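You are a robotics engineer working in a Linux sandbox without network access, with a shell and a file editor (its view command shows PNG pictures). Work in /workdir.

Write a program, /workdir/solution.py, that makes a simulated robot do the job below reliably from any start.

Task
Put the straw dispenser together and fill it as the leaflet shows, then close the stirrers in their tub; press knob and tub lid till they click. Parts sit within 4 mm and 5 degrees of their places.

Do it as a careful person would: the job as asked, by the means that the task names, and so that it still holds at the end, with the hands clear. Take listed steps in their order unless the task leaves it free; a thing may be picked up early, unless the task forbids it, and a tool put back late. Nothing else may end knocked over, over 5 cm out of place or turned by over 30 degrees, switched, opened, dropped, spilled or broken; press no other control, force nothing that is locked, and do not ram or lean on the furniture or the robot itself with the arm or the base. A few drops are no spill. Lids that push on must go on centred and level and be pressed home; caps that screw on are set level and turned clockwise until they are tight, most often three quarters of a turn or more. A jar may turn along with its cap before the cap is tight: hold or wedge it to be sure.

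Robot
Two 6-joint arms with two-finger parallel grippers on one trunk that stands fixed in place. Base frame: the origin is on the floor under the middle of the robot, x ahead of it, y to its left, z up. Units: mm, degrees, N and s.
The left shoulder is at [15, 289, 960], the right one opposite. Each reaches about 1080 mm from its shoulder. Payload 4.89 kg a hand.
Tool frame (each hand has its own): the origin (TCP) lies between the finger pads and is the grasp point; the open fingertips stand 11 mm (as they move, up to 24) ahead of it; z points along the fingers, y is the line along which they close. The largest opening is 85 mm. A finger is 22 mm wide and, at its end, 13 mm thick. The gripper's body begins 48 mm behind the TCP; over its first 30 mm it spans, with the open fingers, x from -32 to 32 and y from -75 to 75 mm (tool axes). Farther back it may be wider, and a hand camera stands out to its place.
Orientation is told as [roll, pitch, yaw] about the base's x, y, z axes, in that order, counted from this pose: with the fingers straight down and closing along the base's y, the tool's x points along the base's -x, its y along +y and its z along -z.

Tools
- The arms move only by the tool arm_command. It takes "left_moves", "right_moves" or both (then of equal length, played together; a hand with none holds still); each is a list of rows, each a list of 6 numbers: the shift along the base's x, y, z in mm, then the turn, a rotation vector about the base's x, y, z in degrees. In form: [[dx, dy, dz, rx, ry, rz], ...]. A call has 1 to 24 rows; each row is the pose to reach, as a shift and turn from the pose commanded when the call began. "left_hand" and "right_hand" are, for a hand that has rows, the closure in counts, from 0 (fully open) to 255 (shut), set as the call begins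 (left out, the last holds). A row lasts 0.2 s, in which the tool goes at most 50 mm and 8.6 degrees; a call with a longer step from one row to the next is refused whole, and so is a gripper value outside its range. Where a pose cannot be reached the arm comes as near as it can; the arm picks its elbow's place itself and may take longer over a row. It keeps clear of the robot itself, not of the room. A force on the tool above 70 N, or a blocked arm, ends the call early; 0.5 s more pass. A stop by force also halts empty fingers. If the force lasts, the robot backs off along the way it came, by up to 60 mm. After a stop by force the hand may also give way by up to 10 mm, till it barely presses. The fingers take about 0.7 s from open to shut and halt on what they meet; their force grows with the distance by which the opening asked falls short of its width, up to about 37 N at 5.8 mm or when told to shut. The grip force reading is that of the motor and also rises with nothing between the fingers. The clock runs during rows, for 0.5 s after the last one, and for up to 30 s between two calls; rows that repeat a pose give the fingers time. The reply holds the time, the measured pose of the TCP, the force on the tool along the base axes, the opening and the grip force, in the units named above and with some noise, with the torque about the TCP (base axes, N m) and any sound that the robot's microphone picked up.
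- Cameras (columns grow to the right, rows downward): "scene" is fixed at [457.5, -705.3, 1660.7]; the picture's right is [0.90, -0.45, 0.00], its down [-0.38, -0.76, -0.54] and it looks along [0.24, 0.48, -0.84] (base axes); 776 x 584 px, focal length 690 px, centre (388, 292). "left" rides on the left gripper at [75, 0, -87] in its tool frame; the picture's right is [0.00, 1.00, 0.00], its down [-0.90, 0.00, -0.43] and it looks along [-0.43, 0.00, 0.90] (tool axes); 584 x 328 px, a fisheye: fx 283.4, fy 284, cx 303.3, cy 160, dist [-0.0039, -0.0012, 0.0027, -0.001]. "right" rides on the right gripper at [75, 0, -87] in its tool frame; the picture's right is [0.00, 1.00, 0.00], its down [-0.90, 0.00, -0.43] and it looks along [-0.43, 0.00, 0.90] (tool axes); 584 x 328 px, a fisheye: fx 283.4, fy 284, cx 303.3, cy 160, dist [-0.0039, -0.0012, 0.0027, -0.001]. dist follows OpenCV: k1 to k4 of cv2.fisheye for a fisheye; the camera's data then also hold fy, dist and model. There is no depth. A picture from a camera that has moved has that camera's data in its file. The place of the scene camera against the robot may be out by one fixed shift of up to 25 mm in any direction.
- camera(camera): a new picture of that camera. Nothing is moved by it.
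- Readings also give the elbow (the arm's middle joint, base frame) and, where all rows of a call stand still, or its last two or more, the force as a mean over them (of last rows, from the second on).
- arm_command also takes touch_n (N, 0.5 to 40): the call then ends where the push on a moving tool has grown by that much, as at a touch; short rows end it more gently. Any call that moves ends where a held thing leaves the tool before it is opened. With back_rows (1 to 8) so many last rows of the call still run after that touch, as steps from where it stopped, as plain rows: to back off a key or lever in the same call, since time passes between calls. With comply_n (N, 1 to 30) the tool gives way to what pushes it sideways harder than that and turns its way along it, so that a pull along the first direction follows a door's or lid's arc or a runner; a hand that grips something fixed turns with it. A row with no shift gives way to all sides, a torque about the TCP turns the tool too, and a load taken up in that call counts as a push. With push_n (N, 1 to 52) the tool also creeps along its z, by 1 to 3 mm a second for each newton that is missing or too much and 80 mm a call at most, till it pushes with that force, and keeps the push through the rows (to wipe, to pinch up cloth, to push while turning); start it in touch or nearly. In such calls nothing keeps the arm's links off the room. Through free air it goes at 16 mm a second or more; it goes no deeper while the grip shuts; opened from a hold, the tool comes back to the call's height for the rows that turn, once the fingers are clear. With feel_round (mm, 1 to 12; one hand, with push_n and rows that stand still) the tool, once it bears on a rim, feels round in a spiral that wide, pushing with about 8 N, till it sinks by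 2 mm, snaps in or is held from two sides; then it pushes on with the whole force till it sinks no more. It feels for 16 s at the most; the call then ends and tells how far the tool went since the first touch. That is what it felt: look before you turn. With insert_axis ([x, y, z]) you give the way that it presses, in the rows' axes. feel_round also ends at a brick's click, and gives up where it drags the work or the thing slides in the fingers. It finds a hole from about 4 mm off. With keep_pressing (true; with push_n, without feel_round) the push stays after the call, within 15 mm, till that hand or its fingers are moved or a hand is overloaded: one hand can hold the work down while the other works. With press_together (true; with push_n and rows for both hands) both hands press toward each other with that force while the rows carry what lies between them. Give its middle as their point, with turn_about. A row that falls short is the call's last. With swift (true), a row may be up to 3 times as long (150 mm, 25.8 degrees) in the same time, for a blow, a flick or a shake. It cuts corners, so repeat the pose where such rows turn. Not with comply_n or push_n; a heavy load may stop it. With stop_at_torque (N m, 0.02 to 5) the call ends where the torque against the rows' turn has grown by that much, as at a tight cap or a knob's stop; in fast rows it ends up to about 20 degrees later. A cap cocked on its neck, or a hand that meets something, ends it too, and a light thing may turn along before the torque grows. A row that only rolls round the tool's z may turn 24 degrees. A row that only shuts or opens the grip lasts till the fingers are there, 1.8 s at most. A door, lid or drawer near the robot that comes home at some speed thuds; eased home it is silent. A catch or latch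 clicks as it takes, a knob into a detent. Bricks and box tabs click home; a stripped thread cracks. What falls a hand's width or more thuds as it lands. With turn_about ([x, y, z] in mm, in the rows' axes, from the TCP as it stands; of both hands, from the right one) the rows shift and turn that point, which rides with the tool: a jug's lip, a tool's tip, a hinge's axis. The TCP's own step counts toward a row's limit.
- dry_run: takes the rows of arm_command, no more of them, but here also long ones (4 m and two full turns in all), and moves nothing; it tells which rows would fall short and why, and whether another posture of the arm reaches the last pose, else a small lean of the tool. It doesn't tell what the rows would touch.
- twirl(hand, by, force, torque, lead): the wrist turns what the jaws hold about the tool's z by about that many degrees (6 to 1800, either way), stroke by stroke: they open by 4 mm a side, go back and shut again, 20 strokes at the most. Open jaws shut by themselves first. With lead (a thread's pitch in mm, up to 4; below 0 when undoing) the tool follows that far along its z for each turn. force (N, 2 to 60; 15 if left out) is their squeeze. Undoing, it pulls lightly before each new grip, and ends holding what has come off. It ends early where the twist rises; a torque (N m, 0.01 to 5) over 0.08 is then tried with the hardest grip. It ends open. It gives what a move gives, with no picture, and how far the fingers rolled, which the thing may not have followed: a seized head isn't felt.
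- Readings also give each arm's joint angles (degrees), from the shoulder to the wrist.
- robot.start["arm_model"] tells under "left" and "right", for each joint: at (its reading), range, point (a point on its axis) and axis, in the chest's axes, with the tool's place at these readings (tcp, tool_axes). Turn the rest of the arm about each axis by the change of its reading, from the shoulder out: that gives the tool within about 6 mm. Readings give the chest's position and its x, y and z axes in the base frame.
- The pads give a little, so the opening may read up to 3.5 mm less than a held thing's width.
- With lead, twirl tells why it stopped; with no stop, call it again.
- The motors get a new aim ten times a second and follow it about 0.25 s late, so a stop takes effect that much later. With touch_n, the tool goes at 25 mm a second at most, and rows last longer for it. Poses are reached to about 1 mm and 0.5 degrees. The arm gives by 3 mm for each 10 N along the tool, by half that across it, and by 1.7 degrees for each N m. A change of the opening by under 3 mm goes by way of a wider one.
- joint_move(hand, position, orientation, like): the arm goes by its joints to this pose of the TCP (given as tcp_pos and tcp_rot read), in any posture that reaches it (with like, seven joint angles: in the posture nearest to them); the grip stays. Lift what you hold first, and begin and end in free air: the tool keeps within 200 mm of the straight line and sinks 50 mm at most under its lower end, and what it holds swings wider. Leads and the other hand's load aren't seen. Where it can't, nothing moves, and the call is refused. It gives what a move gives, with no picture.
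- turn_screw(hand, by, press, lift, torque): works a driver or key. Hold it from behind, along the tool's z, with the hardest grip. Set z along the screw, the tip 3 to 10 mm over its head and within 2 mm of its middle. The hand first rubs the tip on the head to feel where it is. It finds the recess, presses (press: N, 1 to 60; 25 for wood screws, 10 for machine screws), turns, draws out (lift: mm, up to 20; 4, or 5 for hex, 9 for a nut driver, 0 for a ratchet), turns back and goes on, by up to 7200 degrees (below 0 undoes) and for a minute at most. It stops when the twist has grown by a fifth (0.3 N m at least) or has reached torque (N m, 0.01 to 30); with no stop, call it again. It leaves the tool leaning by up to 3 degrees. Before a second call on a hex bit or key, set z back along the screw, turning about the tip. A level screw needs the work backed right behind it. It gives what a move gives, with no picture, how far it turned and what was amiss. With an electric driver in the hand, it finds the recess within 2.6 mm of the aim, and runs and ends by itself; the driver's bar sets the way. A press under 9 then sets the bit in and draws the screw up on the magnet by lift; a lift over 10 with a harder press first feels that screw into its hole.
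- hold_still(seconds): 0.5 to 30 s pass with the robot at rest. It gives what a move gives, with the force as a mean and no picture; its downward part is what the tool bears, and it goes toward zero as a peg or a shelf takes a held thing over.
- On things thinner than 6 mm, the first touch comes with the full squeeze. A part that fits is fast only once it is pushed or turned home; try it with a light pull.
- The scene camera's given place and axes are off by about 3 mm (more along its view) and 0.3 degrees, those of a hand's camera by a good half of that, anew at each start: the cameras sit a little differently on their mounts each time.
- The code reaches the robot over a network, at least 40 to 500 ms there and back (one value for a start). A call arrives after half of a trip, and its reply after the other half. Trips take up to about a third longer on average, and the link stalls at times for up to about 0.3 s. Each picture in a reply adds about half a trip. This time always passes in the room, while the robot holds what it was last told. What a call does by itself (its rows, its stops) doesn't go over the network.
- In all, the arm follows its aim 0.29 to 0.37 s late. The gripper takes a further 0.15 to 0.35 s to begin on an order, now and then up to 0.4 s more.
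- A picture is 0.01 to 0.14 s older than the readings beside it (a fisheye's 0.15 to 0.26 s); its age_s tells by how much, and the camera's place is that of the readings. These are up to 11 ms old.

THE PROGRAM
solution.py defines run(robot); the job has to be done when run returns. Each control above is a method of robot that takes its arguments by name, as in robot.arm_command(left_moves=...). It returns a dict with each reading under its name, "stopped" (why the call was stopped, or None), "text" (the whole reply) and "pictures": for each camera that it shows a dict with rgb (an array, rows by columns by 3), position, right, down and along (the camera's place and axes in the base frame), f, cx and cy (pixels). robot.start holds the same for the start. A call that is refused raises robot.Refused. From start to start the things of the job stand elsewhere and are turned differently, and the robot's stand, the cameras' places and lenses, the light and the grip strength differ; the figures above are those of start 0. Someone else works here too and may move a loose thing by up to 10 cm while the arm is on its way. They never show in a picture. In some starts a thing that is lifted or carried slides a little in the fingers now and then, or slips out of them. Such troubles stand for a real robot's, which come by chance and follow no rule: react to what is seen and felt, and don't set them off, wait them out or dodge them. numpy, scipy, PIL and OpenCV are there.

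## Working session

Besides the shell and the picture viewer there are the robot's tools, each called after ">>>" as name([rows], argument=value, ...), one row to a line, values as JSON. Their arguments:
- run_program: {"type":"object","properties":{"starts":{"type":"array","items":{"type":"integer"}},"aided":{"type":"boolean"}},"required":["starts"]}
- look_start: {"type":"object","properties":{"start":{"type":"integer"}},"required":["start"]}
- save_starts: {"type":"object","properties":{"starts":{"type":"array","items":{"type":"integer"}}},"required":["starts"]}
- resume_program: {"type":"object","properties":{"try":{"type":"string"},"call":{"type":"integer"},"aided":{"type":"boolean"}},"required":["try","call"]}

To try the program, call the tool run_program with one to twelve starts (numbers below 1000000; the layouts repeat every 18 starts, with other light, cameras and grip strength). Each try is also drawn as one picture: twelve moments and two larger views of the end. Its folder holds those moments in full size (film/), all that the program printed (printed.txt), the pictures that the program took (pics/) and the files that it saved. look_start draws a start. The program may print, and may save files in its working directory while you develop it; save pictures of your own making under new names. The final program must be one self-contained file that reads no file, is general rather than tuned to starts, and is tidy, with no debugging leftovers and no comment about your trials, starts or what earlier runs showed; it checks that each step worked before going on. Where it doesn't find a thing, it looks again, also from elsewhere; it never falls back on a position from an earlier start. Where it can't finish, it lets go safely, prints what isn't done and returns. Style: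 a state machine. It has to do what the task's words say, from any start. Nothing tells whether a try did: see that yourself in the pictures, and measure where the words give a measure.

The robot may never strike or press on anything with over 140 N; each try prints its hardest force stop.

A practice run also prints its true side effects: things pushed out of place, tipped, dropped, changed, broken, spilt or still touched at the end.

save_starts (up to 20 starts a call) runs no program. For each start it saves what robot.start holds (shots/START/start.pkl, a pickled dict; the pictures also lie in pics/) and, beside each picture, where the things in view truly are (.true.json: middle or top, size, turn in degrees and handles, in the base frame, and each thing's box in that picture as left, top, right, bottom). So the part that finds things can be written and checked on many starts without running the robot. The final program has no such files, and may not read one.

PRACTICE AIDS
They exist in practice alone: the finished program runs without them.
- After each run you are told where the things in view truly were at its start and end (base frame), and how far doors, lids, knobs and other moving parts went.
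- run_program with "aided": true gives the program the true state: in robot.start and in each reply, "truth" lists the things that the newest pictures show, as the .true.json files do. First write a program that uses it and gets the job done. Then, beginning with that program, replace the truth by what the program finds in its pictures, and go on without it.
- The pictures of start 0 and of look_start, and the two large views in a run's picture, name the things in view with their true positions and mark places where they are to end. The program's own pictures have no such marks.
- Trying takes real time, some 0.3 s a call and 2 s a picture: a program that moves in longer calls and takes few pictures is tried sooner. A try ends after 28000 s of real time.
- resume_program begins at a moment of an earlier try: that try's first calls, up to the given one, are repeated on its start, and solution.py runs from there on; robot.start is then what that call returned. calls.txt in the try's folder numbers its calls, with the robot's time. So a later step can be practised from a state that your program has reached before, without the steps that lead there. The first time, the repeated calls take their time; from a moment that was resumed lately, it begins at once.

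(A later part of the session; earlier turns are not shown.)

```bash
cd /workdir; ls; wc -l src/*.py; cat src/70_job.py
```

```text
__pycache__
dev
pics
runs
shots
solution.py
src
start0
v
   93 src/10_geom.py
  373 src/20_shapes.py
  317 src/30_vision.py
  158 src/40_arm.py
  194 src/50_cell.py
  256 src/60_parts.py
  487 src/70_job.py
 1878 total


# ---------------------------------------------------------------- the job, as a state machine

LOOKOUTS = {"right": [(520, -130, 0), (720, -130, 0), (800, -380, 20), (740, -380, 0), (520, -380, 0)],
            "left": [(520, 30, 0), (720, 30, 0), (800, 280, 20), (740, 280, 0), (520, 280, 0)]}
BENCH = (430, 1020, -680, 560)
KITS = [[STRAWS, ["roller"], ["knob"], ["trough"]], [["cover"], ["tub"], ["bundle"], ["lid"], ["window"]]]
CASE_PLAY = (1, 1, 0, 0, 0, 0.3)
CAMERA_PLAY = (1, 1, 1, 0.1, 0.1, 0.1)
CASE_WEIGHT = 13.0
GIVE = 0.35                 # of the arm, in mm for each N
LID_TOP, LID_PRESS = 12 * Z, 35
NUDGES = [(0, 0), (1, 0), (0, 1), (0, -1), (-1, 0)]
PATIENCE = 16               # troubles with one part before giving up
SURVEYS = 6                 # and looks over the whole table for it


def around(T, reach, further=0):
    return T[0, 3] - reach, T[0, 3] + reach + further, T[1, 3] - reach, T[1, 3] + reach


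class Astray(Trouble):
    """A thing is not where it was thought to be."""


class Caught(Trouble):
    """A part did not go home; the next attempt aims a little differently."""


class Misheld(Trouble):
    """A part cannot be set in as it now sits in the fingers."""


FAULTS = (Trouble, ArithmeticError, LookupError, TypeError, ValueError, cv2.error)      # a fit can break down, too


class Job:
    """Each state does one step, checks it and returns the next state. Trouble leads to recover."""

    def __init__(self, robot):
        self.cell = Cell(robot)
        self.todo = list(ORDER)
        self.arm = self.cell.arms["right"]
        self.plan = Plan(np.inf)
        self.homes = {}             # where things stood at the first look
        self.station = None         # where the case is being moved to
        self.views = []             # close pictures of the part in turn
        self.watched = False        # whether the other hand stands by with its camera
        self.way_out = []           # poses that lead the hand back into free air
        self.surveyed = False       # whether the table is believed to be as last seen
        self.retake = False         # whether the load is to be set down and taken anew
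        self.calibrated = set()
        self.troubles = collections.Counter()
        self.catches = collections.Counter()
        self.surveys = collections.Counter()
        self.away = 1               # along the case, away from the end of a long part that caught last

    def run(self):
        state = self.survey
        while state:
            try:
                state = state()
            except FAULTS as trouble:
                print(f"{self.name}, {state.__name__}: {trouble}")
                self.surveyed &= not isinstance(trouble, Astray)
                self.troubles[self.name] += 1
                self.catches[self.name] += isinstance(trouble, Caught)
                self.retake = isinstance(trouble, Misheld) or self.troubles[self.name] % 5 == 0
                state = self.recover if self.troubles[self.name] < PATIENCE else self.give_up

    @property
    def name(self):
        return self.todo[0] if self.todo else "end"

    @property
    def part(self):
        return RESCUES[self.name] if self.plan.then else part_of(self.name)

    @property
    def shape(self):
        return self.cell.shape(self.name)

    @property
    def base(self):
        """The frame in which the seat of the part in turn is given."""
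        return self.station if self.name == "case" else self.cell.poses["case"]

    @property
    def latched(self):
        return bool(self.todo) and self.part.clicks and self.cell.clicked

    def aim(self, back=0.0, offset=np.eye(4)):
        """The tool pose that has the held part at its seat (back=0) or at its entry (back=1), or offset from there."""
        a, b = self.part.nudge * np.array(NUDGES[self.catches[self.name] % len(NUDGES)])
        nudge = shift(0, b, a) if self.part.entry[0] else shift(self.away * a, min(b, 1), 0)
        return self.base @ shift(*back * self.part.entry) @ nudge @ self.part.seat @ offset @ self.arm.grasp

    def holding(self):
        return self.part.fills(self.arm.opening)

    # ------------------------------------------------------------ finding

    def note(self, names, views, region, before, yaws=None):
        """Find things that look alike: in their region, or else anywhere on the bench and perhaps toppled.
        What is not in turn and shows nowhere clearly is taken to be where it was a moment ago."""
        cell, names, best = self.cell, [name for name in names if name not in self.cell.fitted], []
        hints = [before[name] for name in names if name in before]
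        for where in (region, BENCH) if names else ():
            shape, count = cell.shape(names[0]), len(names)
            fits = find(shape, views, where, cell.blockers(*names), count + 3, yaws, hints, where is BENCH)[:count]
            if len(fits) == count and (not best or fits[-1].share > best[-1].share + 0.05):
                best = fits
            if best and best[-1].share > (0.7 if shape.radius < 150 else 0.45):
                break
        can_wait = len(hints) == len(names) and self.name not in names
        if best and best[-1].share > (0.55 if can_wait else 0.4):
            cell.poses.update(zip(names, sorted((fit.pose for fit in best), key=lambda T: T[0, 3])))
        elif not can_wait:
            raise Astray(f"the {names[0].split()[0]} is not to be seen")

    def survey(self):
        """Look over the whole table, from other places each time, and closer where a part was last seen."""
        cell, views, aside = self.cell, [], 35 * self.surveys[self.name] % 90
        self.surveys[self.name] += 1
        if self.surveys[self.name] > SURVEYS:
            return self.give_up
        for side, lookouts in LOOKOUTS.items():
            arm = cell.arms[side]
            cell.park(cell.other(arm))
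            for x, y, tilt in lookouts:
                cell.travel(arm, shift(x - aside, y + aside, 1080) @ turn(y=-tilt) @ DOWN, 85)
                views.append(arm.look())
        if self.name in cell.poses:
            x, y = cell.poses[self.name][:2, 3]
            for spot in ((x - 50, y - 40, TABLE), (x + 50, y, TABLE), (x - 30, y + 60, TABLE)):
                views.append(cell.view(self.arm, np.array(spot), 0, 240))
        before, cell.poses = cell.poses, {}
        try:
            self.note(BOARDS, views, BENCH, before)
            for name, T in zip(BOARDS, sorted((cell.poses[name] for name in BOARDS), key=lambda T: T[1, 3])):
                cell.poses[name] = T if T[0, 0] > 0 else T @ turn(z=180)
            middle = (cell.poses[BOARDS[0]] + cell.poses[BOARDS[1]]) / 2
            self.note(["case"], views, around(middle, 230), before)
            self.note(["leaflet"], views, around(shift(x=290) @ middle, 170), before, range(-10, 11))
            for board, kit in zip(BOARDS, KITS):
                for names in kit:
                    self.note(names, views, around(cell.poses[board], 230, 60), before)
        finally:
            cell.poses = before | cell.poses
        self.homes, self.surveyed = self.homes or dict(cell.poses), True
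        return self.arrange

    def confirm(self, name, views, fit, hiders=()):
        """Take over a fit at a thing's known place, unless it is poor or a place near by suits the views better."""
        cell, shape = self.cell, self.cell.shape(name)
        for other in find(shape, views, around(fit.pose, 125), cell.blockers(name) + list(hiders), 2)[:1]:
            if other.share > max(fit.share + 0.1, 0.5) and gap_between(other.pose, fit.pose, shape) > 6:
                cell.poses[name] = other.pose
                raise Astray(f"the {name} has moved")
        if fit.share < 0.4:
            raise Astray(f"the {name} is not where it was")
        cell.poses[name] = fit.pose

    def gauge(self, arm):
        """Measure the case from close by, and with it how this hand's camera sits on its mount."""
        cell, shape, case = self.cell, self.cell.shape("case"), self.cell.poses["case"]
        views = [cell.view(arm, place(case, np.array([x, 0, 70.0])), heading(case) + yaw, 130)
                 for x, yaw in ((-90, 90), (40, 90), (-30, 0))]
        self.confirm("case", views, refine(shape, case, views, shape.play, cell.blockers("case"), ROUGH))
        cell.poses["case"] = refine(shape, cell.poses["case"], views, shape.play, cell.blockers("case"), PATIENT,
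                                    calibrate=arm.side not in self.calibrated).pose
        self.calibrated.add(arm.side)

    def case_views(self, view, hiders=()):
        """Measure the case in the hand's own view and in the other hand's, and make both agree about it."""
        cell, shape = self.cell, self.cell.shape("case")
        views = [view] + ([cell.other(self.arm).look()] if self.watched else [])
        blockers = cell.blockers("case") + list(hiders)
        self.confirm("case", views, refine(shape, cell.poses["case"], views, CASE_PLAY, blockers, ROUGH), hiders)
        case = cell.poses["case"]
        fits = [refine(shape, case, [view], CAMERA_PLAY, blockers, pivot=inv(case) @ view.frame) for view in views]
        return [view.displaced(case @ inv(fit.pose)) for view, fit in zip(views, fits)]

    # ------------------------------------------------------------ one part after the other

    def arrange(self):
        """Move the case first if a hand could not get at every seat."""
        self.todo = [name for name in self.todo if name != "case"]
        upright = [name for name in self.todo if not shape_of(name).toppled(self.cell.poses[name])]
        self.station = best_station(self.cell, upright) if "cover" in self.todo else None
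        if self.station is not None:
            self.todo.insert(0, "case")
        return self.choose

    def choose(self):
        if not self.todo:
            return self.finish
        self.plan = plan(self.cell, self.name, self.base, self.cell.fitted if self.name == "case" else ())
        if self.plan.side is None and self.name in RESCUES:
            self.plan = plan_handover(self.cell, self.name)
        if self.plan.side is None and self.name != "case":
            self.plan = plan_home(self.cell, self.name, self.homes[self.name])
        if self.plan.side is None:
            raise Astray("no hand can take it to its seat")
        self.arm = self.cell.arms[self.plan.side]
        for arm in (self.cell.other(self.arm), self.arm):
            if arm.side not in self.calibrated:
                self.gauge(arm)
                return self.choose
        return self.locate

    def locate(self):
        cell, T = self.cell, self.cell.poses[self.name]
        top = place(T, self.shape.middle * (1 if self.shape.toppled(T) else np.array([1, 1, 1.7])))
        self.views = [cell.view(self.arm, top, heading(T) + 90, 110, aside) for aside in (-30, 30)]
        fit = refine_either_way(self.shape, T, self.views, cell.blockers(self.name), ROUGH)
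        self.confirm(self.name, self.views, fit)
        side = self.arm.side
        self.choose()
        return self.pick if self.arm.side == side else self.locate

    def pick(self):
        cell, arm, part, T, hold = self.cell, self.arm, self.part, self.plan.pose, self.plan.hold
        cell.travel(arm, T @ hold @ APPROACH, self.plan.opening)
        view, blockers, play = arm.look(), cell.blockers(self.name), self.shape.play_at(T)
        if refine(self.shape, T, [view], play / 4, blockers, ROUGH).share < 0.35:
            raise Astray("it is not where it was")
        T = refine(self.shape, T, self.views + [view], play, blockers).pose
        arm.settle(T @ hold @ APPROACH)
        self.way_out = [arm.aim]
        if (self.sidle(T) if part is RESCUES["window"] else arm.feel(T @ hold, 6)) > 2:
            cell.snags.append(T @ hold)
            raise Astray("the fingers met something on the way down")
        arm.grip(part.width - part.squeeze)
        if not self.holding():
            raise Astray(f"the fingers closed to {arm.opening:.1f} mm")
        off = (inv(T @ hold) @ arm.tool)[:3, 3]
        arm.load, arm.grasp = self.name, hold @ shift(off[0], 0, off[2])
        del cell.poses[self.name]
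        self.way_out = []
        arm.follow([raised(arm.aim, 18 if self.name == "case" else 35)], 8, rest=2)
        if self.name == "case" and arm.force[2] > -CASE_WEIGHT / 2:
            raise Misheld("it has not come off the table")
        return self.hand_over if self.plan.then else self.carry if self.plan.home is None else self.put_back

    def sidle(self, T):
        """A lying window all but fills the open fingers: one goes down beside its bar and nudges it, and only then
        the other swings down past its far edge. Returns by how much the first one was held up."""
        arm, start, down = self.arm, T @ SIDLE @ self.plan.hold, T[:3, 1]
        arm.follow([shift(*-20 * down) @ start], 10)
        short = arm.feel(shift(*8 * down) @ start, 3, 2) - 10
        arm.feel(shift(*-7 * unit(T[:3, 2] * [1, 1, 0])) @ arm.aim, 5, 2)
        tip = arm.aim @ inv(self.plan.hold) @ shift(0, -3, 84)
        arm.send(paced([arm.aim, tip @ turn(x=12) @ inv(tip) @ arm.aim], 2, 1.5), touch_n=3)
        arm.feel(shift(*5 * down) @ arm.aim, 3, 1)
        return short

    def hand_over(self):
        """Hold the part out, and take it the usual way with the other hand."""
        cell, giver, taker, then = self.cell, self.arm, self.cell.other(self.arm), self.plan.then
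        part, first = part_of(self.name), self.plan
        cell.park(taker)
        cell.travel(giver, then.pose @ giver.grasp)
        cell.travel(taker, then.pose @ then.hold @ RETREAT, then.opening)
        taker.feel(then.pose @ then.hold, 4)
        taker.grip(part.width - part.squeeze)
        if not part.fills(taker.opening):
            taker.grip(then.opening)
            taker.follow([taker.aim @ RETREAT], 10)
            raise Misheld("the other hand has missed it")
        giver.load, taker.load, taker.grasp = None, self.name, inv(then.pose) @ taker.aim
        self.arm, self.plan, self.watched = taker, then._replace(pose=first.pose), False
        giver.grip(first.opening)
        giver.follow([giver.aim @ RETREAT], 10)
        return self.carry

    def carry(self):
        if apart(self.arm.aim, self.aim(back=1))[0] > 10:
            self.cell.park(self.cell.other(self.arm))
            self.watched = False
            self.cell.travel(self.arm, self.aim(back=1))
        if not self.holding():
            raise Astray("it has left the fingers")
        return self.insert if self.name == "case" else self.align

    def align(self):
        """Measure the case, and how the part sits in the fingers."""
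        cell, arm = self.cell, self.arm
        view = arm.look()
        self.watched = self.watched or cell.stand_by(arm, view, [self.aim(back=0.5), self.aim()])
        views = self.case_views(view, moved(arm.held, self.shape.solids))
        fits = []
        for swing in (0, -14, 14, -27, 27, -40, 40):
            grasp = arm.grasp @ turn(y=swing)
            fits.append(track(self.shape, arm.tool @ inv(grasp), views, GRIP_PLAY, GRIP_LEEWAY, cell.blockers(), grasp))
            if fits[0].share > 0.5:
                break
        fit = max(fits, key=lambda fit: fit.share + 0.1 * (fit is fits[0]))
        if fit.share < 0.3:
            raise Trouble("it is not to be seen in the fingers")
        pitch = step_between(arm.held, fit.pose)[3:] @ self.base[:3, 1]
        self.away = np.sign(pitch) if abs(pitch) > 1.5 else self.away
        arm.grasp = inv(fit.pose) @ arm.tool
        if max(apart(arm.grasp, self.plan.hold)) > 5:
            cost, drop = seating(self.part, arm.side, arm.grasp, self.base, cell.solids() + ROOM)
            if cost == np.inf:
                raise Misheld("it has slid too far in the fingers")
            self.plan = self.plan._replace(drop=drop)
        arm.settle(self.aim(back=1))
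        return self.thread if self.part.dip else self.insert

    def thread(self):
        """Dip one end of a long part in and feel for the side there; only then bring the other end in."""
        arm, dip = self.arm, self.part.dip
        self.way_out = [self.aim(back=1)]
        start, end = (self.aim(offset=shift(x, 0, dip.height) @ turn(y=dip.pitch)) for x in (-dip.reach, dip.reach + 1))
        arm.follow([raised(start, 14), start], 4)
        arm.feel(end, 2.5, 0.5)
        touched_at = np.clip((inv(self.base) @ arm.held)[0, 3], 0.5 - dip.reach, dip.reach)
        arm.grasp = shift(touched_at - dip.play) @ arm.grasp
        arm.follow([self.aim(offset=shift(z=dip.height) @ turn(y=dip.pitch))], 2)
        if arm.feel(self.aim(offset=shift(z=dip.height - 14)), dip.force, 1.5) > 3:
            raise Caught("it caught on the way in")
        return self.insert

    def insert(self):
        arm, part = self.arm, self.part
        self.way_out = [self.aim(back=1)]
        beyond = 0 if self.plan.drop or self.name in STRAWS else 2 + GIVE * part.push
        goal = raised(self.aim(back=-beyond / norm(part.entry)), self.plan.drop)
        short = arm.feel(goal, part.push) - beyond
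        if self.latched:
            return self.release
        if not self.holding():
            raise Astray("it has left the fingers")
        if short > 3 and self.name != "case":
            raise Caught(f"it caught {short:.1f} mm short of its seat")
        if self.name == "knob":
            raise Caught("it did not click")
        return self.release

    def release(self):
        arm = self.arm
        self.let_go(self.part.width + self.part.loosen)
        if self.name == "trough":
            front = -self.base[:3, 1]
            way = 11 + (self.base @ self.part.seat @ arm.grasp - arm.tool)[:3, 3] @ front
            arm.feel(shift(*way * front) @ arm.aim, 2.5, 1)
            arm.follow([shift(*-4 * front) @ arm.aim], 5)
        self.withdraw()
        return self.tick_off if self.latched else self.press if self.name == "lid" else self.check

    def press(self):
        """Push the lid home with the shut fingertips."""
        arm, top = self.arm, place(self.base @ self.part.seat, LID_TOP)
        above = shift(*(top - arm.aim[:3, 3]) * [1, 1, 0]) @ arm.aim
        arm.follow([above], 10, width=0, rest=4)
        self.way_out = [above]
        arm.feel(raised(above, top[2] + fingertip(0) - 2 - GIVE * LID_PRESS - above[2, 3]), LID_PRESS)
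        arm.follow([above], 8)
        self.way_out = []
        arm.grip(self.part.opening)
        if not self.latched:
            raise Caught("it did not click")
        return self.tick_off

    def let_go(self, opening):
        arm = self.arm
        if arm.force[2] > 4:
            arm.follow([arm.tool @ shift(z=-0.5)], 5)
        arm.grip(opening)
        self.cell.poses[arm.load], arm.load, self.way_out = arm.held, None, [arm.aim @ APPROACH]

    def withdraw(self):
        self.arm.follow([self.arm.aim @ APPROACH], 10, rest=2)
        self.way_out = []

    def check(self):
        """See that the part lies at its place; if it is seen elsewhere, it is taken up again."""
        cell, arm, name, part = self.cell, self.arm, self.name, self.part
        if name == "case":
            cell.poses[name] = shift(*cell.poses[name][:2, 3], TABLE) @ turn(z=heading(cell.poses[name]))
            self.todo.pop(0)
            self.gauge(arm)
            return self.choose
        views = self.case_views(arm.look())
        rest, freedom, blockers = cell.poses["case"] @ part.rest, self.shape.play > 0, cell.blockers(name, *STRAWS)
        middle = shift(*self.shape.middle)
        for yaw in (None, 90, 0):
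            if yaw is not None:
                views.append(cell.view(arm, place(rest, self.shape.middle * [1, 1, 2]), heading(rest) + yaw, 150))
            fit = track(self.shape, rest, views, 0.3 * part.slack * freedom, part.slack * freedom, blockers)
            seated = np.all(np.abs(step_between(np.eye(4), inv(rest @ middle) @ fit.pose @ middle)) < part.slack)
            if seated and fit.share > part.shows:
                return self.tick_off
        cell.poses[name] = fit.pose
        if fit.share > 0.45:
            raise Trouble("it does not lie at its place")
        raise Astray("it is not to be seen at its place")

    def tick_off(self):
        del self.cell.poses[self.name]
        self.cell.fitted[self.name], self.cell.clicked = self.part.rest, False
        self.todo.pop(0)
        return self.choose

    # ------------------------------------------------------------ trouble and the end

    def back_out(self):
        """Bring the hand back into free air, open unless it holds the part."""
        arm = self.arm
        if arm.load and not self.holding():
            self.cell.poses[arm.load], arm.load, self.surveyed = self.plan.pose, None, False
        if self.way_out:
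            if not arm.load:
                arm.grip(max(self.plan.opening, arm.opening))
            way, self.way_out = self.way_out, []
            arm.follow(way, 8, rest=2)

    def over_seat(self):
        """Whether the load would fall on to its seat if it left the fingers."""
        if self.arm.load in (None, "case", "knob") or self.plan.then:
            return False
        return norm((self.arm.aim - self.aim())[:2, 3]) < 25

    def recover(self):
        cell, arm = self.cell, self.arm
        over_seat = self.over_seat()
        self.back_out()
        if self.latched:
            return self.insert if arm.load else self.tick_off
        if over_seat and not arm.load:
            cell.poses[self.name], self.surveyed = self.base @ self.part.rest, True
            return self.choose if self.part.clicks else self.check
        if not arm.load:
            return self.choose if self.surveyed or not self.todo else self.survey
        if self.retake or self.plan.then or self.plan.home is not None:
            return self.put_back
        if not self.surveyed and arm.load != "case":
            self.watched = False
            self.gauge(cell.other(arm))
            cell.park(cell.other(arm))
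            self.surveyed = True
        return self.carry

    def put_back(self):
        """Set the load down where it was taken up or where it belongs, to take it anew."""
        cell, arm = self.cell, self.arm
        spot = self.plan.pose if self.plan.home is None else self.plan.home
        T = spot @ arm.grasp
        cell.park(cell.other(arm))
        self.watched = False
        cell.travel(arm, raised(T, 18 if arm.load == "case" else 35))
        self.way_out = [arm.aim]
        arm.feel(raised(T, -4), 4)
        self.let_go(self.plan.opening)
        self.withdraw()
        cell.poses[self.name] = spot
        return self.choose if self.surveyed else self.survey

    def put_down(self):
        """Lower the load on to whatever is under it."""
        self.arm.feel(raised(self.arm.aim, TABLE - self.arm.aim[2, 3]), 4)
        self.let_go(self.part.opening)
        self.withdraw()

    def clear_table(self):
        for arm in (self.cell.other(self.arm), self.arm):
            self.cell.park(arm)

    def finish(self):
        self.clear_table()
        print("The dispenser is put together and filled, and the stirrer tub is closed.")

    def give_up(self):
        for step in (self.back_out, self.put_back, self.put_down, self.clear_table):
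            try:
                if self.arm.load or step in (self.back_out, self.clear_table):
                    step()
            except FAULTS as trouble:
                print(f"{step.__name__}: {trouble}")
        print("Not done:", ", ".join(self.todo) or "parking the arms")


def run(robot):
    Job(robot).run()
```

```bash
cd /workdir; cat src/60_parts.py; cat dev/q.py; cat dev/lib.py; cat dev/chk.py
```

```text
# ---------------------------------------------------------------- how the parts are held and where they go

class Part:
    """width, opening: between the fingers while it is held, and while they come down around it.
    holds: (cost, place and attitude of the grip in the part's frame, how far the fingertips reach past it).
    seat: its place in the case's frame. entry: where it comes from. push: the force that tells it has arrived.
    nudge: by how much the aim is varied when it catches. drop: how far above its seat it may be let go.
    rest: where it comes to lie, if not at its seat. slack: how far from there it may be found.
    shows: the share of its outline that has to be seen there."""

    def __init__(self, width, opening, holds, seat=None, entry=Z, push=6, nudge=1.5, drop=0, squeeze=12, loosen=14,
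                 rest=None, slack=(4, 4, 4, 5, 5, 5), shows=0.45, clicks=False, dip=None):
        self.width, self.opening, self.squeeze, self.loosen, self.dip = width, opening, squeeze, loosen, dip
        self.holds = sorted(((cost, T @ DOWN @ shift(z=depth - fingertip(width))) for cost, T, depth in holds),
                            key=lambda hold: hold[0])
        self.seat, self.entry, self.push, self.nudge, self.drop = seat, np.array(entry, float), push, nudge, drop
        self.rest, self.slack = seat if rest is None else rest, np.array(slack, float)
        self.shows, self.clicks = shows, clicks

    def fills(self, opening):
        """Whether fingers that have shut to this opening have it between them."""
        return max(self.width - 4.5, self.width - self.squeeze + 1, 0.35 * self.width) < opening < self.width + 2.5


# How a long part that barely fits is threaded in: its height over its seat and its pitch while one end feels for the
# side of the case, how far it feels, how far from that side it then keeps, and the force that tells of a catch.
Dip = collections.namedtuple("Dip", "height pitch reach play force")


def round_holds(height, depth, leans):
    return [(1.5 * abs(a), shift(z=height) @ turn(z=yaw) @ turn(y=a), depth)
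            for yaw in range(0, 360, 30) for a in leans]


def spare_holds(height, depth, leans):
    """Slanting holds, by which a toppled part is taken up."""
    return [(100 + cost / 2, T, depth) for cost, T, _ in round_holds(height, depth, leans + tuple(-a for a in leans))]


def edge_holds(places, depth, leans):
    """Holds on an edge that runs along x; the hand may lean along it."""
    return [(cost + abs(a), shift(*point) @ turn(z=yaw) @ turn(y=a), depth - 0.1 * abs(a))
            for cost, point, yaws in places for yaw in yaws for a in leans]


BOTH = (0, 180)
RING = shift(-173, 13, 8)
PARTS = {
    "case": Part(4, 26, edge_holds([(0, (-19, 53.8, 124.5), BOTH)], 38, (0, -15, 15)), np.eye(4), (0, 0, 18), push=16,
                 loosen=18),
    "trough": Part(3, 24, edge_holds([(0.3 * abs(abs(x) - 30), (x, -27.5, 12), [180 * (x > 0)])
                                      for x in (-60, -30, 30, 60)]
                                     + [(12, (x, -27.5, 12), BOTH) for x in (-30, 0, 30)], 6, (0, -15, 15, -30, 30)),
                   shift(0, -57, 8) @ turn(x=5) @ shift(y=29), (0, 0, 128), push=5, nudge=1.2, loosen=12,
                   rest=shift(0, -30.5, 8)),
    "roller": Part(30, 39, [(15 - cant + abs(a), shift(-28 * way) @ turn(x=cant) @ turn(z=90 - 90 * way) @ turn(y=a), 6)
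                            for cant in (15, 8, 0) for way in (1, -1) for a in (0, -15, 15)],
                   shift(z=44.5), (0, 0, 101), push=12, nudge=0.4, drop=28, loosen=5, shows=0.3,
                   dip=Dip(81.8, 2.5, 2, 0.2, 12)),
    "knob": Part(30, 44, [(a ** 2 / 16 + yaw / 20 + abs(cant),
                           shift(x) @ turn(x=cant) @ turn(y=a) @ turn(z=yaw), depth)
                          for x, a, depth in ((3, 12, 3.9), (3, 20, 2.4), (3, 50, 3), (-3, -45, 3))
                          for yaw in BOTH for cant in (0, -12, 12, -22, 22)],
                 shift(132, 0, 46), (24, 0, 0), push=8, nudge=1, loosen=8, rest=shift(131.5, 0, 45), clicks=True),
    "window": Part(6, 26, edge_holds([(0, (-25, 0, 77.5), [0]), (0, (25, 0, 77.5), [180])], 18, (0, -15, 15)),
                   shift(0, -17.6, 40.6), (0, 0, 92), push=8, nudge=0.8, loosen=10, dip=Dip(87.2, 3.5, 4, 1.3, 2.2)),
    "straw": Part(10, 19, [(cost + abs(a), shift(-15 * way) @ turn(z=90 - 90 * way) @ turn(y=a), depth - 0.19 * abs(a))
                           for cost, depth in ((0, 5), (10, 3.5)) for way in (1, -1) for a in (0, -12, 12)],
                  shift(0, 18, 104), (0, 0, 38), push=4, squeeze=4, loosen=8, rest=shift(0, 10, 62),
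                  slack=(14, 36, 20, 5, 8, 12), shows=0.3),
    "cover": Part(24, 50, [(cost + 25 * abs(np.cos(np.radians(heading(T)))), T, depth)
                           for cost, T, depth in round_holds(40.5, 9, (0, -15, 15, -25, 25))],
                  shift(0, 13.5, 113.5), (0, 0, 24), nudge=2),
    "tub": Part(50, 72, round_holds(104, 14, (0, -15, 15)) + spare_holds(98, 8, (30, 45, 60, 75)), RING, (0, 0, 42),
                push=5, squeeze=5, rest=RING @ shift(z=-1.5)),
    "bundle": Part(24, 46, round_holds(108, 8, (0, -12, 12)) + spare_holds(102, 2.5, (45, 58)),
                   RING @ shift(z=4), (0, 0, 124), push=4, drop=34, loosen=6, slack=(16, 16, 5, 12, 12, 5)),
    "lid": Part(59, 76, round_holds(6, 3.5, (0,)), RING @ shift(-1, -0.3, 111), (0, 0, 20), push=28, nudge=1,
                clicks=True),
}
# Holds by which a fallen part is taken up as it lies, to be passed to the other hand.
RESCUES = {
    "window": Part(83, 85, [(abs(x), shift(x, 0, 41.5) @ turn(x=90) @ turn(z=yaw), -3)
                            for x in (-60, -40, -20, 20, 40, 60) for yaw in BOTH]),
    "cover": Part(2, 22, [(cost, turn(x=180) @ T, depth) for cost, T, depth in
                          edge_holds([(abs(x), (x, 45, 0), BOTH) for x in (-25, 0, 25)], 10, (0, -15, 15, -30, 30))]),
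}
# From a hold across the window to where one finger is beside its bar.
SIDLE = shift(z=89) @ turn(x=-9) @ shift(z=-84)
MEETING = shift(640, 0, 1030)
STRAWS = ["straw 1", "straw 2", "straw 3", "straw 4"]
ORDER = ["trough", "roller", "knob", "window", *STRAWS, "cover", "tub", "bundle", "lid"]
APPROACH, RETREAT = shift(z=-45), shift(z=-80)


def part_of(name):
    return PARTS[name.split()[0]]


def seating(part, side, hold, case, obstacles):
    """The cost of setting a part in with this hold, and how far above its seat the hand has to let go."""
    seated = case @ part.seat @ hold
    entry = case @ shift(*part.entry) @ part.seat @ hold
    cost = max(strain(side, T) for T in (seated, entry, seated @ APPROACH))
    from_above = part.entry[2] > 0 or joints_for(side, raised(entry, 80)) is not None
    if cost < np.inf and from_above and clearance(side, entry, part.width, obstacles) > 4:
        for drop in range(0, part.drop + 1, 2):
            T = raised(seated, drop)
            room = min(clearance(side, U, part.width + part.loosen, obstacles) for U in (T, T @ APPROACH))
            if room > 1.5:
                return cost + drop + 3 * max(0, 8 - room), drop
    return np.inf, None


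def picking(part, side, T, obstacles, snags):
    """The cost of taking hold of a part with the tool at T, and how far the fingers can open there."""
    cost = max(strain(side, U) for U in (T, T @ APPROACH, raised(T, 30)))
    cost += 200 * sum(norm((U - T)[:3, 3]) < 10 and abs(U[:3, 1] @ T[:3, 1]) > 0.8 for U in snags)
    for narrow, opening in enumerate((part.opening, part.width + 8, part.width + 4.5)) if cost < np.inf else ():
        room = min(clearance(side, U, opening, obstacles) for U in (T, T @ APPROACH))
        if room > 0.8 - 0.5 * narrow:
            return cost + 4 * max(0, 8 - room) + 40 * narrow, opening
        if room < -0.5 * (opening - part.width):
            break
    return np.inf, None


def slant(shape, T, hold):
    """A cost for coming at a toppled part aslant, or for reaching under a round one into its cradle."""
    if shape.toppled(T):
        return 0.5 * lean(T @ hold @ DOWN)
    return 200 * abs((T @ hold)[2, 1]) if shape.rolls else 0


Plan = collections.namedtuple("Plan", "cost side pose hold opening drop home then", defaults=[None] * 7)


def plan(cell, name, case, gone=(), part=None):
    """The easiest way to take a part from where it lies to its seat in a case at the given pose."""
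    part, shape, best = part or part_of(name), shape_of(name), Plan(np.inf)
    obstacles = cell.solids(name, *gone) + ROOM
    twins, known = shape.twins(cell.poses[name]), {}
    for (cost, hold), side in itertools.product(part.holds, MIRRORS):
        if cost >= best.cost:
            break
        takes = []
        for T in twins:
            key = side, ((T @ hold).round(1) + 0).tobytes()
            if key not in known:
                known[key] = picking(part, side, T @ hold, obstacles, cell.snags)
            if cost + known[key][0] < best.cost:
                takes.append((T, *known[key]))
        seat_cost, drop = seating(part, side, hold, case, obstacles) if takes else (np.inf, None)
        for T, pick_cost, opening in takes if seat_cost < np.inf else ():
            roll = abs(joints_for(side, T @ hold)[5] - joints_for(side, case @ part.seat @ hold)[5])
            total = cost + pick_cost + seat_cost + 0.05 * roll + slant(shape, T, hold)
            best = min(best, Plan(total, side, T, hold, opening, drop), key=lambda option: option.cost)
    return best


def plan_home(cell, name, home):
    """The easiest way to lay a stray part back where it was first seen, to take it from there with another hold."""
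    part, shape, plans = copy.copy(part_of(name)), shape_of(name), [Plan(np.inf)]
    part.seat, part.entry, part.drop = np.eye(4), 35 * Z, 0
    if shape.toppled(cell.poses[name]) or apart(cell.poses[name], home)[0] > 10:
        plans += [plan(cell, name, T, part=part)._replace(home=T) for T in (home, home @ turn(z=180))
                  if gap(moved(T, shape.solids), cell.blockers(name)) > 3]
    return min(plans, key=lambda option: option.cost)


def meeting(shape, take, then, obstacles):
    """The easiest pose of a part in mid-air at which both hands can hold it and come and go; None if there is none."""
    def ease(side, T):
        q = joints_for(side, T)
        return np.inf if q is None or T[2, 2] > 0.15 else strain(side, T) + abs(q[4] - 90) / 3

    spins = Rotation.random(1200, random_state=0).as_rotvec(degrees=True)
    poses = [MEETING @ turn(*spin) @ shift(*-shape.middle) for spin in spins]
    ends = np.eye(4), RETREAT
    costs = [sum(ease(way.side, T @ way.hold @ end) for way in (take, then) for end in ends) for T in poses]
    for T in (poses[k] for k in np.argsort(costs) if costs[k] < np.inf):
        giver = moved(T @ take.hold, hand_solids(85)[10:]) + arm_solids(take.side, joints_for(take.side, T @ take.hold))
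        room = [clearance(then.side, T @ then.hold @ end, 50, obstacles + giver) for end in ends]
        if min(gap(giver, obstacles), *room) > 25:
            return T
    return None


def plan_handover(cell, name):
    """A way for one hand to take up a fallen part, and then for the other to take it from there to its seat."""
    part, rescue, shape = part_of(name), RESCUES[name], shape_of(name)
    obstacles, takes, pairs = cell.solids(name) + ROOM, [], []
    stages = [np.eye(4), SIDLE] if name == "window" else [np.eye(4)]
    for (cost, hold), side, T in itertools.product(rescue.holds, MIRRORS, shape.twins(cell.poses[name])):
        ways = [picking(rescue, side, T @ U @ hold, obstacles, cell.snags) for U in stages]
        if all(opening == rescue.opening for _, opening in ways):
            takes.append(Plan(cost + max(ways)[0], side, T, hold, rescue.opening))
    for (cost, hold), side in itertools.product(part.holds, MIRRORS):
        seat_cost, drop = seating(part, side, hold, cell.poses["case"], obstacles)
        hand = moved(hold, hand_solids(part.opening))
        pairs += [(take.cost + cost + seat_cost, take, Plan(cost + seat_cost, side, None, hold, part.opening, drop))
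                  for take in takes if take.side != side and seat_cost < np.inf
                  and gap(moved(take.hold, hand_solids(rescue.opening)), hand) > 12]
    for _, take, then in sorted(pairs, key=lambda pair: pair[0])[:12]:
        T = meeting(shape, take, then, obstacles)
        if T is not None:
            return take._replace(then=then._replace(pose=T))
    return Plan(np.inf)


def effort(cell, names, case):
    """The cost of fitting these parts, one after the other, with the case at the given pose."""
    standing, cell.poses["case"] = cell.poses["case"], case
    total = 0
    for k in reversed(range(len(names))):
        total += plan(cell, names[k], case, names[:k]).cost if total < np.inf else 0
    cell.poses["case"] = standing
    return total


def stations(cell):
    """Free places for the case between the boards, the likeliest first: knob end to the right, ring to the left."""
    right, left = (cell.poses[name][:3, 3] for name in BOARDS)
    bench = shift(*(right + left) / 2) @ turn(z=heading(cell.poses[BOARDS[0]]))
    shape, others, places = SHAPES["case"], cell.solids("case", *cell.fitted), []
    for x, y, yaw in itertools.product(range(-120, 61, 30), range(-100, 101, 10), range(-180, 180, 10)):
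        T = bench @ shift(x, y) @ turn(z=yaw) @ shift(*-shape.middle[:2])
        if place(inv(bench) @ T, shape.corners)[:, 0].min() > -185 and gap(moved(T, shape.solids[:2]), others) > 9:
            turned = apart(T, cell.poses["case"])[1]
            places.append((abs((yaw + 270) % 360 - 180) + 0.5 * turned + 0.2 * abs(x + 60) + 0.3 * abs(y), T))
    chosen = []
    for _, T in sorted(places, key=lambda option: option[0]):
        if all(sum(apart(T, U) * np.array([1, 2.5])) > 45 for U in chosen):
            chosen.append(T)
            yield T


def best_station(cell, names):
    """Where the case should stand for these parts; None if it is well where it is, with some reach to spare."""
    best, station, tried = effort(cell, names, shift(8) @ cell.poses["case"]) - 100, None, 0
    for T in stations(cell) if best > 30 * len(names) else ():
        move = plan(cell, "case", T, cell.fitted)
        cost = move.cost + effort(cell, names, T) if move.cost < np.inf else np.inf
        if cost < best:
            obstacles = cell.solids("case", *cell.fitted) + ROOM
            path = route(move.side, raised(move.pose @ move.hold, 18), raised(T @ move.hold, 18), 2, obstacles,
                         moved(inv(move.hold), SHAPES["case"].solids), TABLE)
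            cost += max(U[2, 3] for U in path) - path[-1][2, 3] if path else np.inf
        if cost < best:
            best, station = cost, T
        tried += 1 if cost < np.inf else 0.1
        if tried > 6 and best < np.inf:
            break
    return station
exec(open('/workdir/dev/lib.py').read())
def anyway(ol):
    def f(eye):
        rows=ol(eye); rows[np.all(rows[:,9:]==DARK,1),9:]=ANY; return rows
    return f
def test(cell,V,name,ol,off=np.eye(4)):
    part=part_of(name); sh=cell.shape(name); sh.outline=ol; rest=cell.poses['case']@part.rest@inv(off); fr=sh.play>0; bl=cell.blockers(name,*STRAWS)
    near=refine(sh,rest,V,0.3*part.slack*fr,bl); tight=refine(sh,rest,V,0.1*part.slack*fr,bl); f=track(sh,rest,V,0.3*part.slack*fr,part.slack*fr,bl); d=dev(rest,f.pose,sh)
    return '%.2f %.2f %.2f(%.0f %.0f %.0f|%.0f)'%(tight.share,near.share,f.share,*d[:3],d[4])
k=int(sys.argv[1]); ol=roller_outline
absent={a['run']:(c,V) for a,c,V in checks('trough',part=(k,2))}
for a,cell,V in checks('roller',part=(k,2)):
    print(a['run'][-3:],' | '.join(test(cell,V,'roller',o) for o in (ol,anyway(ol))),' high ',' | '.join(test(cell,V,'roller',o,shift(z=8)) for o in (ol,anyway(ol))),' absent ',' | '.join(test(*absent[a['run']],'roller',o) for o in (ol,anyway(ol))),flush=True)
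import glob,pickle,json,sys,os
exec(''.join(open(f).read() for f in sorted(glob.glob('/workdir/src/*.py'))))
np.set_printoptions(precision=2,suppress=True,linewidth=170)
CAM=shift(75,0,-87); CAM[:3,:3]=np.array([[0,1,0],[-0.903,0,-0.4297],[-0.4297,0,0.903]]).T
def oldview(f,lens,opening=85):
    P=pickle.load(open(f+'.pkl','rb'))['pic']; G=shift(*P['position']); G[:3,:3]=np.c_[P['right'],P['down'],P['along']]
    return View(P,lens,G@inv(CAM),opening)
def draw(view,items,scale=1.5,blockers=()):
    im=np.clip(view.image[...,::-1]*0.8,0,1)**0.7*255; im=im*(0.75+0.25*view.free[...,None]); im[...,0]+=20*(1-view.free)
    im=cv2.resize(np.clip(im,0,255).astype(np.uint8),None,fx=scale,fy=scale,interpolation=cv2.INTER_CUBIC)
    for sh,T in items:
        rows=view.edges(sh,T,blockers)
        if not len(rows): continue
        uv,n,d,s=match_edges(view,rows,1.5)
        for p,dd,ss in zip(uv,d,s): cv2.circle(im,(int(p[0]*scale*8-4),int(p[1]*scale*8-4)),7,(0,255,0) if ss>0 and abs(dd)<0.9 else (0,0,255),-1,cv2.LINE_AA,3)
    return np.ascontiguousarray(im[::-1,::-1])
def grid(ims,cols,out='/workdir/v/a.png'):
    H=max(i.shape[0] for i in ims); W=max(i.shape[1] for i in ims); M=np.zeros((H*(-(-len(ims)//cols)),W*cols,3),np.uint8)
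    for k,i in enumerate(ims): M[k//cols*H:k//cols*H+i.shape[0],k%cols*W:k%cols*W+i.shape[1]]=i
    cv2.imwrite(out,M)
def fmt(T):
    e=Rotation.from_matrix(T[:3,:3]).as_euler('xyz',degrees=True); return '[%.1f %.1f %.1f|%.1f %.1f %.1f]'%(*T[:3,3],*e)
def snapview(f,lens=None):
    D=pickle.load(open(f+'.pkl','rb'))
    if lens is None: lens=Lens(); lens.mount=D['mount']; lens.white=D['white']
    return View(D['pic'],lens,D['tool'],round(D['opening'])),D
def ortho(v,C,o,u,w,ur,vr,s=9,gain=1.3,step=5):
    U,W=np.meshgrid(np.arange(ur[0],ur[1],1/s),np.arange(vr[1],vr[0],-1/s))
    P=place(C,np.array(o,float)+U[...,None]*u+W[...,None]*w)
    im=cv2.remap(v.image,(v.project(P)-.5).astype(np.float32),None,cv2.INTER_CUBIC)[...,::-1]
    im=np.ascontiguousarray((np.clip(im*gain,0,1)**.6*255).astype(np.uint8))
    for b in range(vr[0],vr[1],step):
        y=int((vr[1]-b)*s); cv2.line(im,(0,y),(8,y),(0,0,255)); cv2.putText(im,str(b),(10,y+4),0,.4,(0,0,255))
        for a in range(ur[0],ur[1],step): cv2.circle(im,(int((a-ur[0])*s),y),1,(0,0,255),-1)
    for b in range(ur[0],ur[1],step):
        y=int((b-ur[0])*s); cv2.line(im,(y,0),(y,8),(0,0,255)); cv2.putText(im,str(b),(y-8,20),0,.4,(0,0,255))
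    cv2.putText(im,str(place(inv(C),v.frame[:3,3]).round())+str(o),(60,50),0,.5,(255,0,0))
    return im
from PIL import Image
_S={}
def shots(run):
    if run not in _S: _S[run]=pickle.load(open(f'/workdir/runs/{run}/shots.pkl','rb'))
    return _S[run]
def shot(run,n,lens=None):
    S=shots(run); D=S[n]; pic=dict(D['pic'])
    if 'png' in D: pic['rgb']=cv2.imdecode(D['png'],1)
    else:
        F=[f for f in sorted(glob.glob(f'/workdir/runs/{run}/pics/*.png')) if '/000_' not in f]
        pic['rgb']=np.array(Image.open(F[sorted(S).index(n)]).convert('RGB'))
    if lens is None: lens=Lens(); lens.mount=D['mount']; lens.white=D['white']
    return View(pic,lens,D['tool'],round(D['opening'])),D
def load(f):
    n,name,D,pl,side,poses,fitted,A=pickle.load(open(f,'rb'))
    cell=Cell.__new__(Cell); cell.readings={}; cell.poses=poses; cell.fitted=fitted
    for h in MIRRORS:
        T=A[h][0]; cell.readings.update({h+'_tcp_pos':T[:3,3].tolist(),h+'_tcp_rot':Rotation.from_matrix((T@inv(DOWN))[:3,:3]).as_euler('xyz',degrees=True).tolist(),h+'_opening':part_of(A[h][1]).width if A[h][1] else 85,h+'_joint angles':np.insert(joints_for(h,T),2,0).tolist()})
    cell.arms={h:Arm(cell,h) for h in MIRRORS}
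    for h,a in cell.arms.items(): a.aim,a.load,a.grasp=A[h][:3]
    return cell,cell.arms[side]
def zoom(v,sh,T,s=4,pad=12,bl=(),dots=True):
    uv=v.project(place(T,sh.corners)); lo=np.clip(uv.min(0)-pad,0,None).astype(int); hi=np.minimum(uv.max(0)+pad,[584,328]).astype(int)
    im=draw(v,[(sh,T)] if dots else [],s,bl)[::-1,::-1]
    return im[lo[1]*s:hi[1]*s,lo[0]*s:hi[0]*s][::-1,::-1]
TRUE={'case':'case','trough':'trough','roller':'grooved','knob':'knob','window':'window','straw':'jumbo','cover':'cover','tub':'stirrer tub','bundle':'bundle','lid':'tub lid'}
CENTRE={'roller':(6,0,0),'trough':(0,0,8.5),'window':(0,0,41.5),'cover':(0,0,23),'tub':(0,0,59),'bundle':(0,0,57),'lid':(0,0,6),'knob':(0,0,0),'straw':(0,0,0)}
def truth_near(Ds,name,T):
    k=name.split()[0]; c=place(T,np.array(CENTRE[k],float)); L=[t for D in Ds for t in D['truth'] or [] if TRUE[k] in t['name'] and 'board' not in t['name']]
    return (min((np.array(t['centre']) for t in L),key=lambda p:norm(p-c))-c) if L else np.full(3,np.nan)
def hand(D): return moved(D['tool'],hand_solids(round(D['opening'])))+arm_solids(D['side'],joints_for(D['side'],D['tool']) if joints_for(D['side'],D['tool']) is not None else np.zeros(6))
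def fakecell(D):
    cell=Cell.__new__(Cell); cell.poses=dict(D['poses']); cell.fitted=dict(D['fitted']); return cell
def pairs(run,state):
    S=shots(run); ns=[n for n,d in S.items() if d['state']==state]; k=0
    while k<len(ns)-1:
        a,b=ns[k:k+2]
        if b-a<=4 and S[a]['side']!=S[b]['side']:
            (v,D),(w,E)=shot(run,a),shot(run,b); v.others=hand(E) if b-a==1 else []; w.others=hand(D); cell=fakecell(D); sh=cell.shape('case')
            bl=cell.blockers('case')+(moved(D['tool']@inv(D['grasp']),shape_of(D['name']).solids) if D['load'] else [])
            case=cell.poses['case']=refine(sh,cell.poses['case'],[v,w],CASE_PLAY,bl,ROUGH).pose
            yield a,cell,[u.displaced(case@inv(refine(sh,case,[u],CAMERA_PLAY,bl,pivot=inv(case)@u.frame).pose)) for u in (v,w)],D,E; k+=2
        else: k+=1
RUNS=lambda *p:[os.path.basename(d) for q in p for d in sorted(glob.glob(f'/workdir/runs/{q}*'))]
def aligns(*kinds):
    for f in sorted(glob.glob('/tmp/al/*.pkl')):
        for a in pickle.load(open(f,'rb')):
            if kinds and a['name'] not in kinds: continue
            V=[]
            for pic,png,m,w,tool,given,o,others in a['views']:
                L=Lens(); L.mount,L.white=m,w; pic=dict(pic,rgb=cv2.imdecode(png,1),position=given[:3,3],right=given[:3,0],down=given[:3,1],along=given[:3,2]); V.append(View(pic,L,tool,o,others))
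            yield a,V
def checks(*kinds,part=(0,1)):
    for f in sorted(glob.glob('/tmp/ck/*.pkl'))[part[0]::part[1]]:
        seen=set()
        for a in pickle.load(open(f,'rb')):
            if kinds and a['name'] not in kinds or a['name'] in seen: continue
            V=[]; seen.add(a['name'])
            for pic,png,m,w,tool,given,o,others in a['views']:
                L=Lens(); L.mount,L.white=m,w; pic=dict(pic,rgb=cv2.imdecode(png,1),position=given[:3,3],right=given[:3,0],down=given[:3,1],along=given[:3,2]); V.append(View(pic,L,tool,o,others))
            yield a,fakecell(a),V
def dev(a,b,sh):
    m=shift(*sh.middle); return step_between(np.eye(4),inv(a@m)@b@m)
exec(open('/workdir/dev/lib.py').read())
os.makedirs('/tmp/ck',exist_ok=True)
for run in RUNS(*sys.argv[1:]):
    out=[]
    for a,cell,V,D,E in pairs(run,'check'):
        if D['name']=='case' or D['name']!=E['name']: continue
        W=[]
        for v,d in zip(V,(D,E)): W.append((d['pic'],d['png'],d['mount'],d['white'],v.tool,v.given,round(d['opening']),v.others))
        out.append(dict(run=run,n=a,name=D['name'],poses=cell.poses,fitted=cell.fitted,views=W))
    pickle.dump(out,open(f'/tmp/ck/{run}.pkl','wb')); _S.clear()
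```

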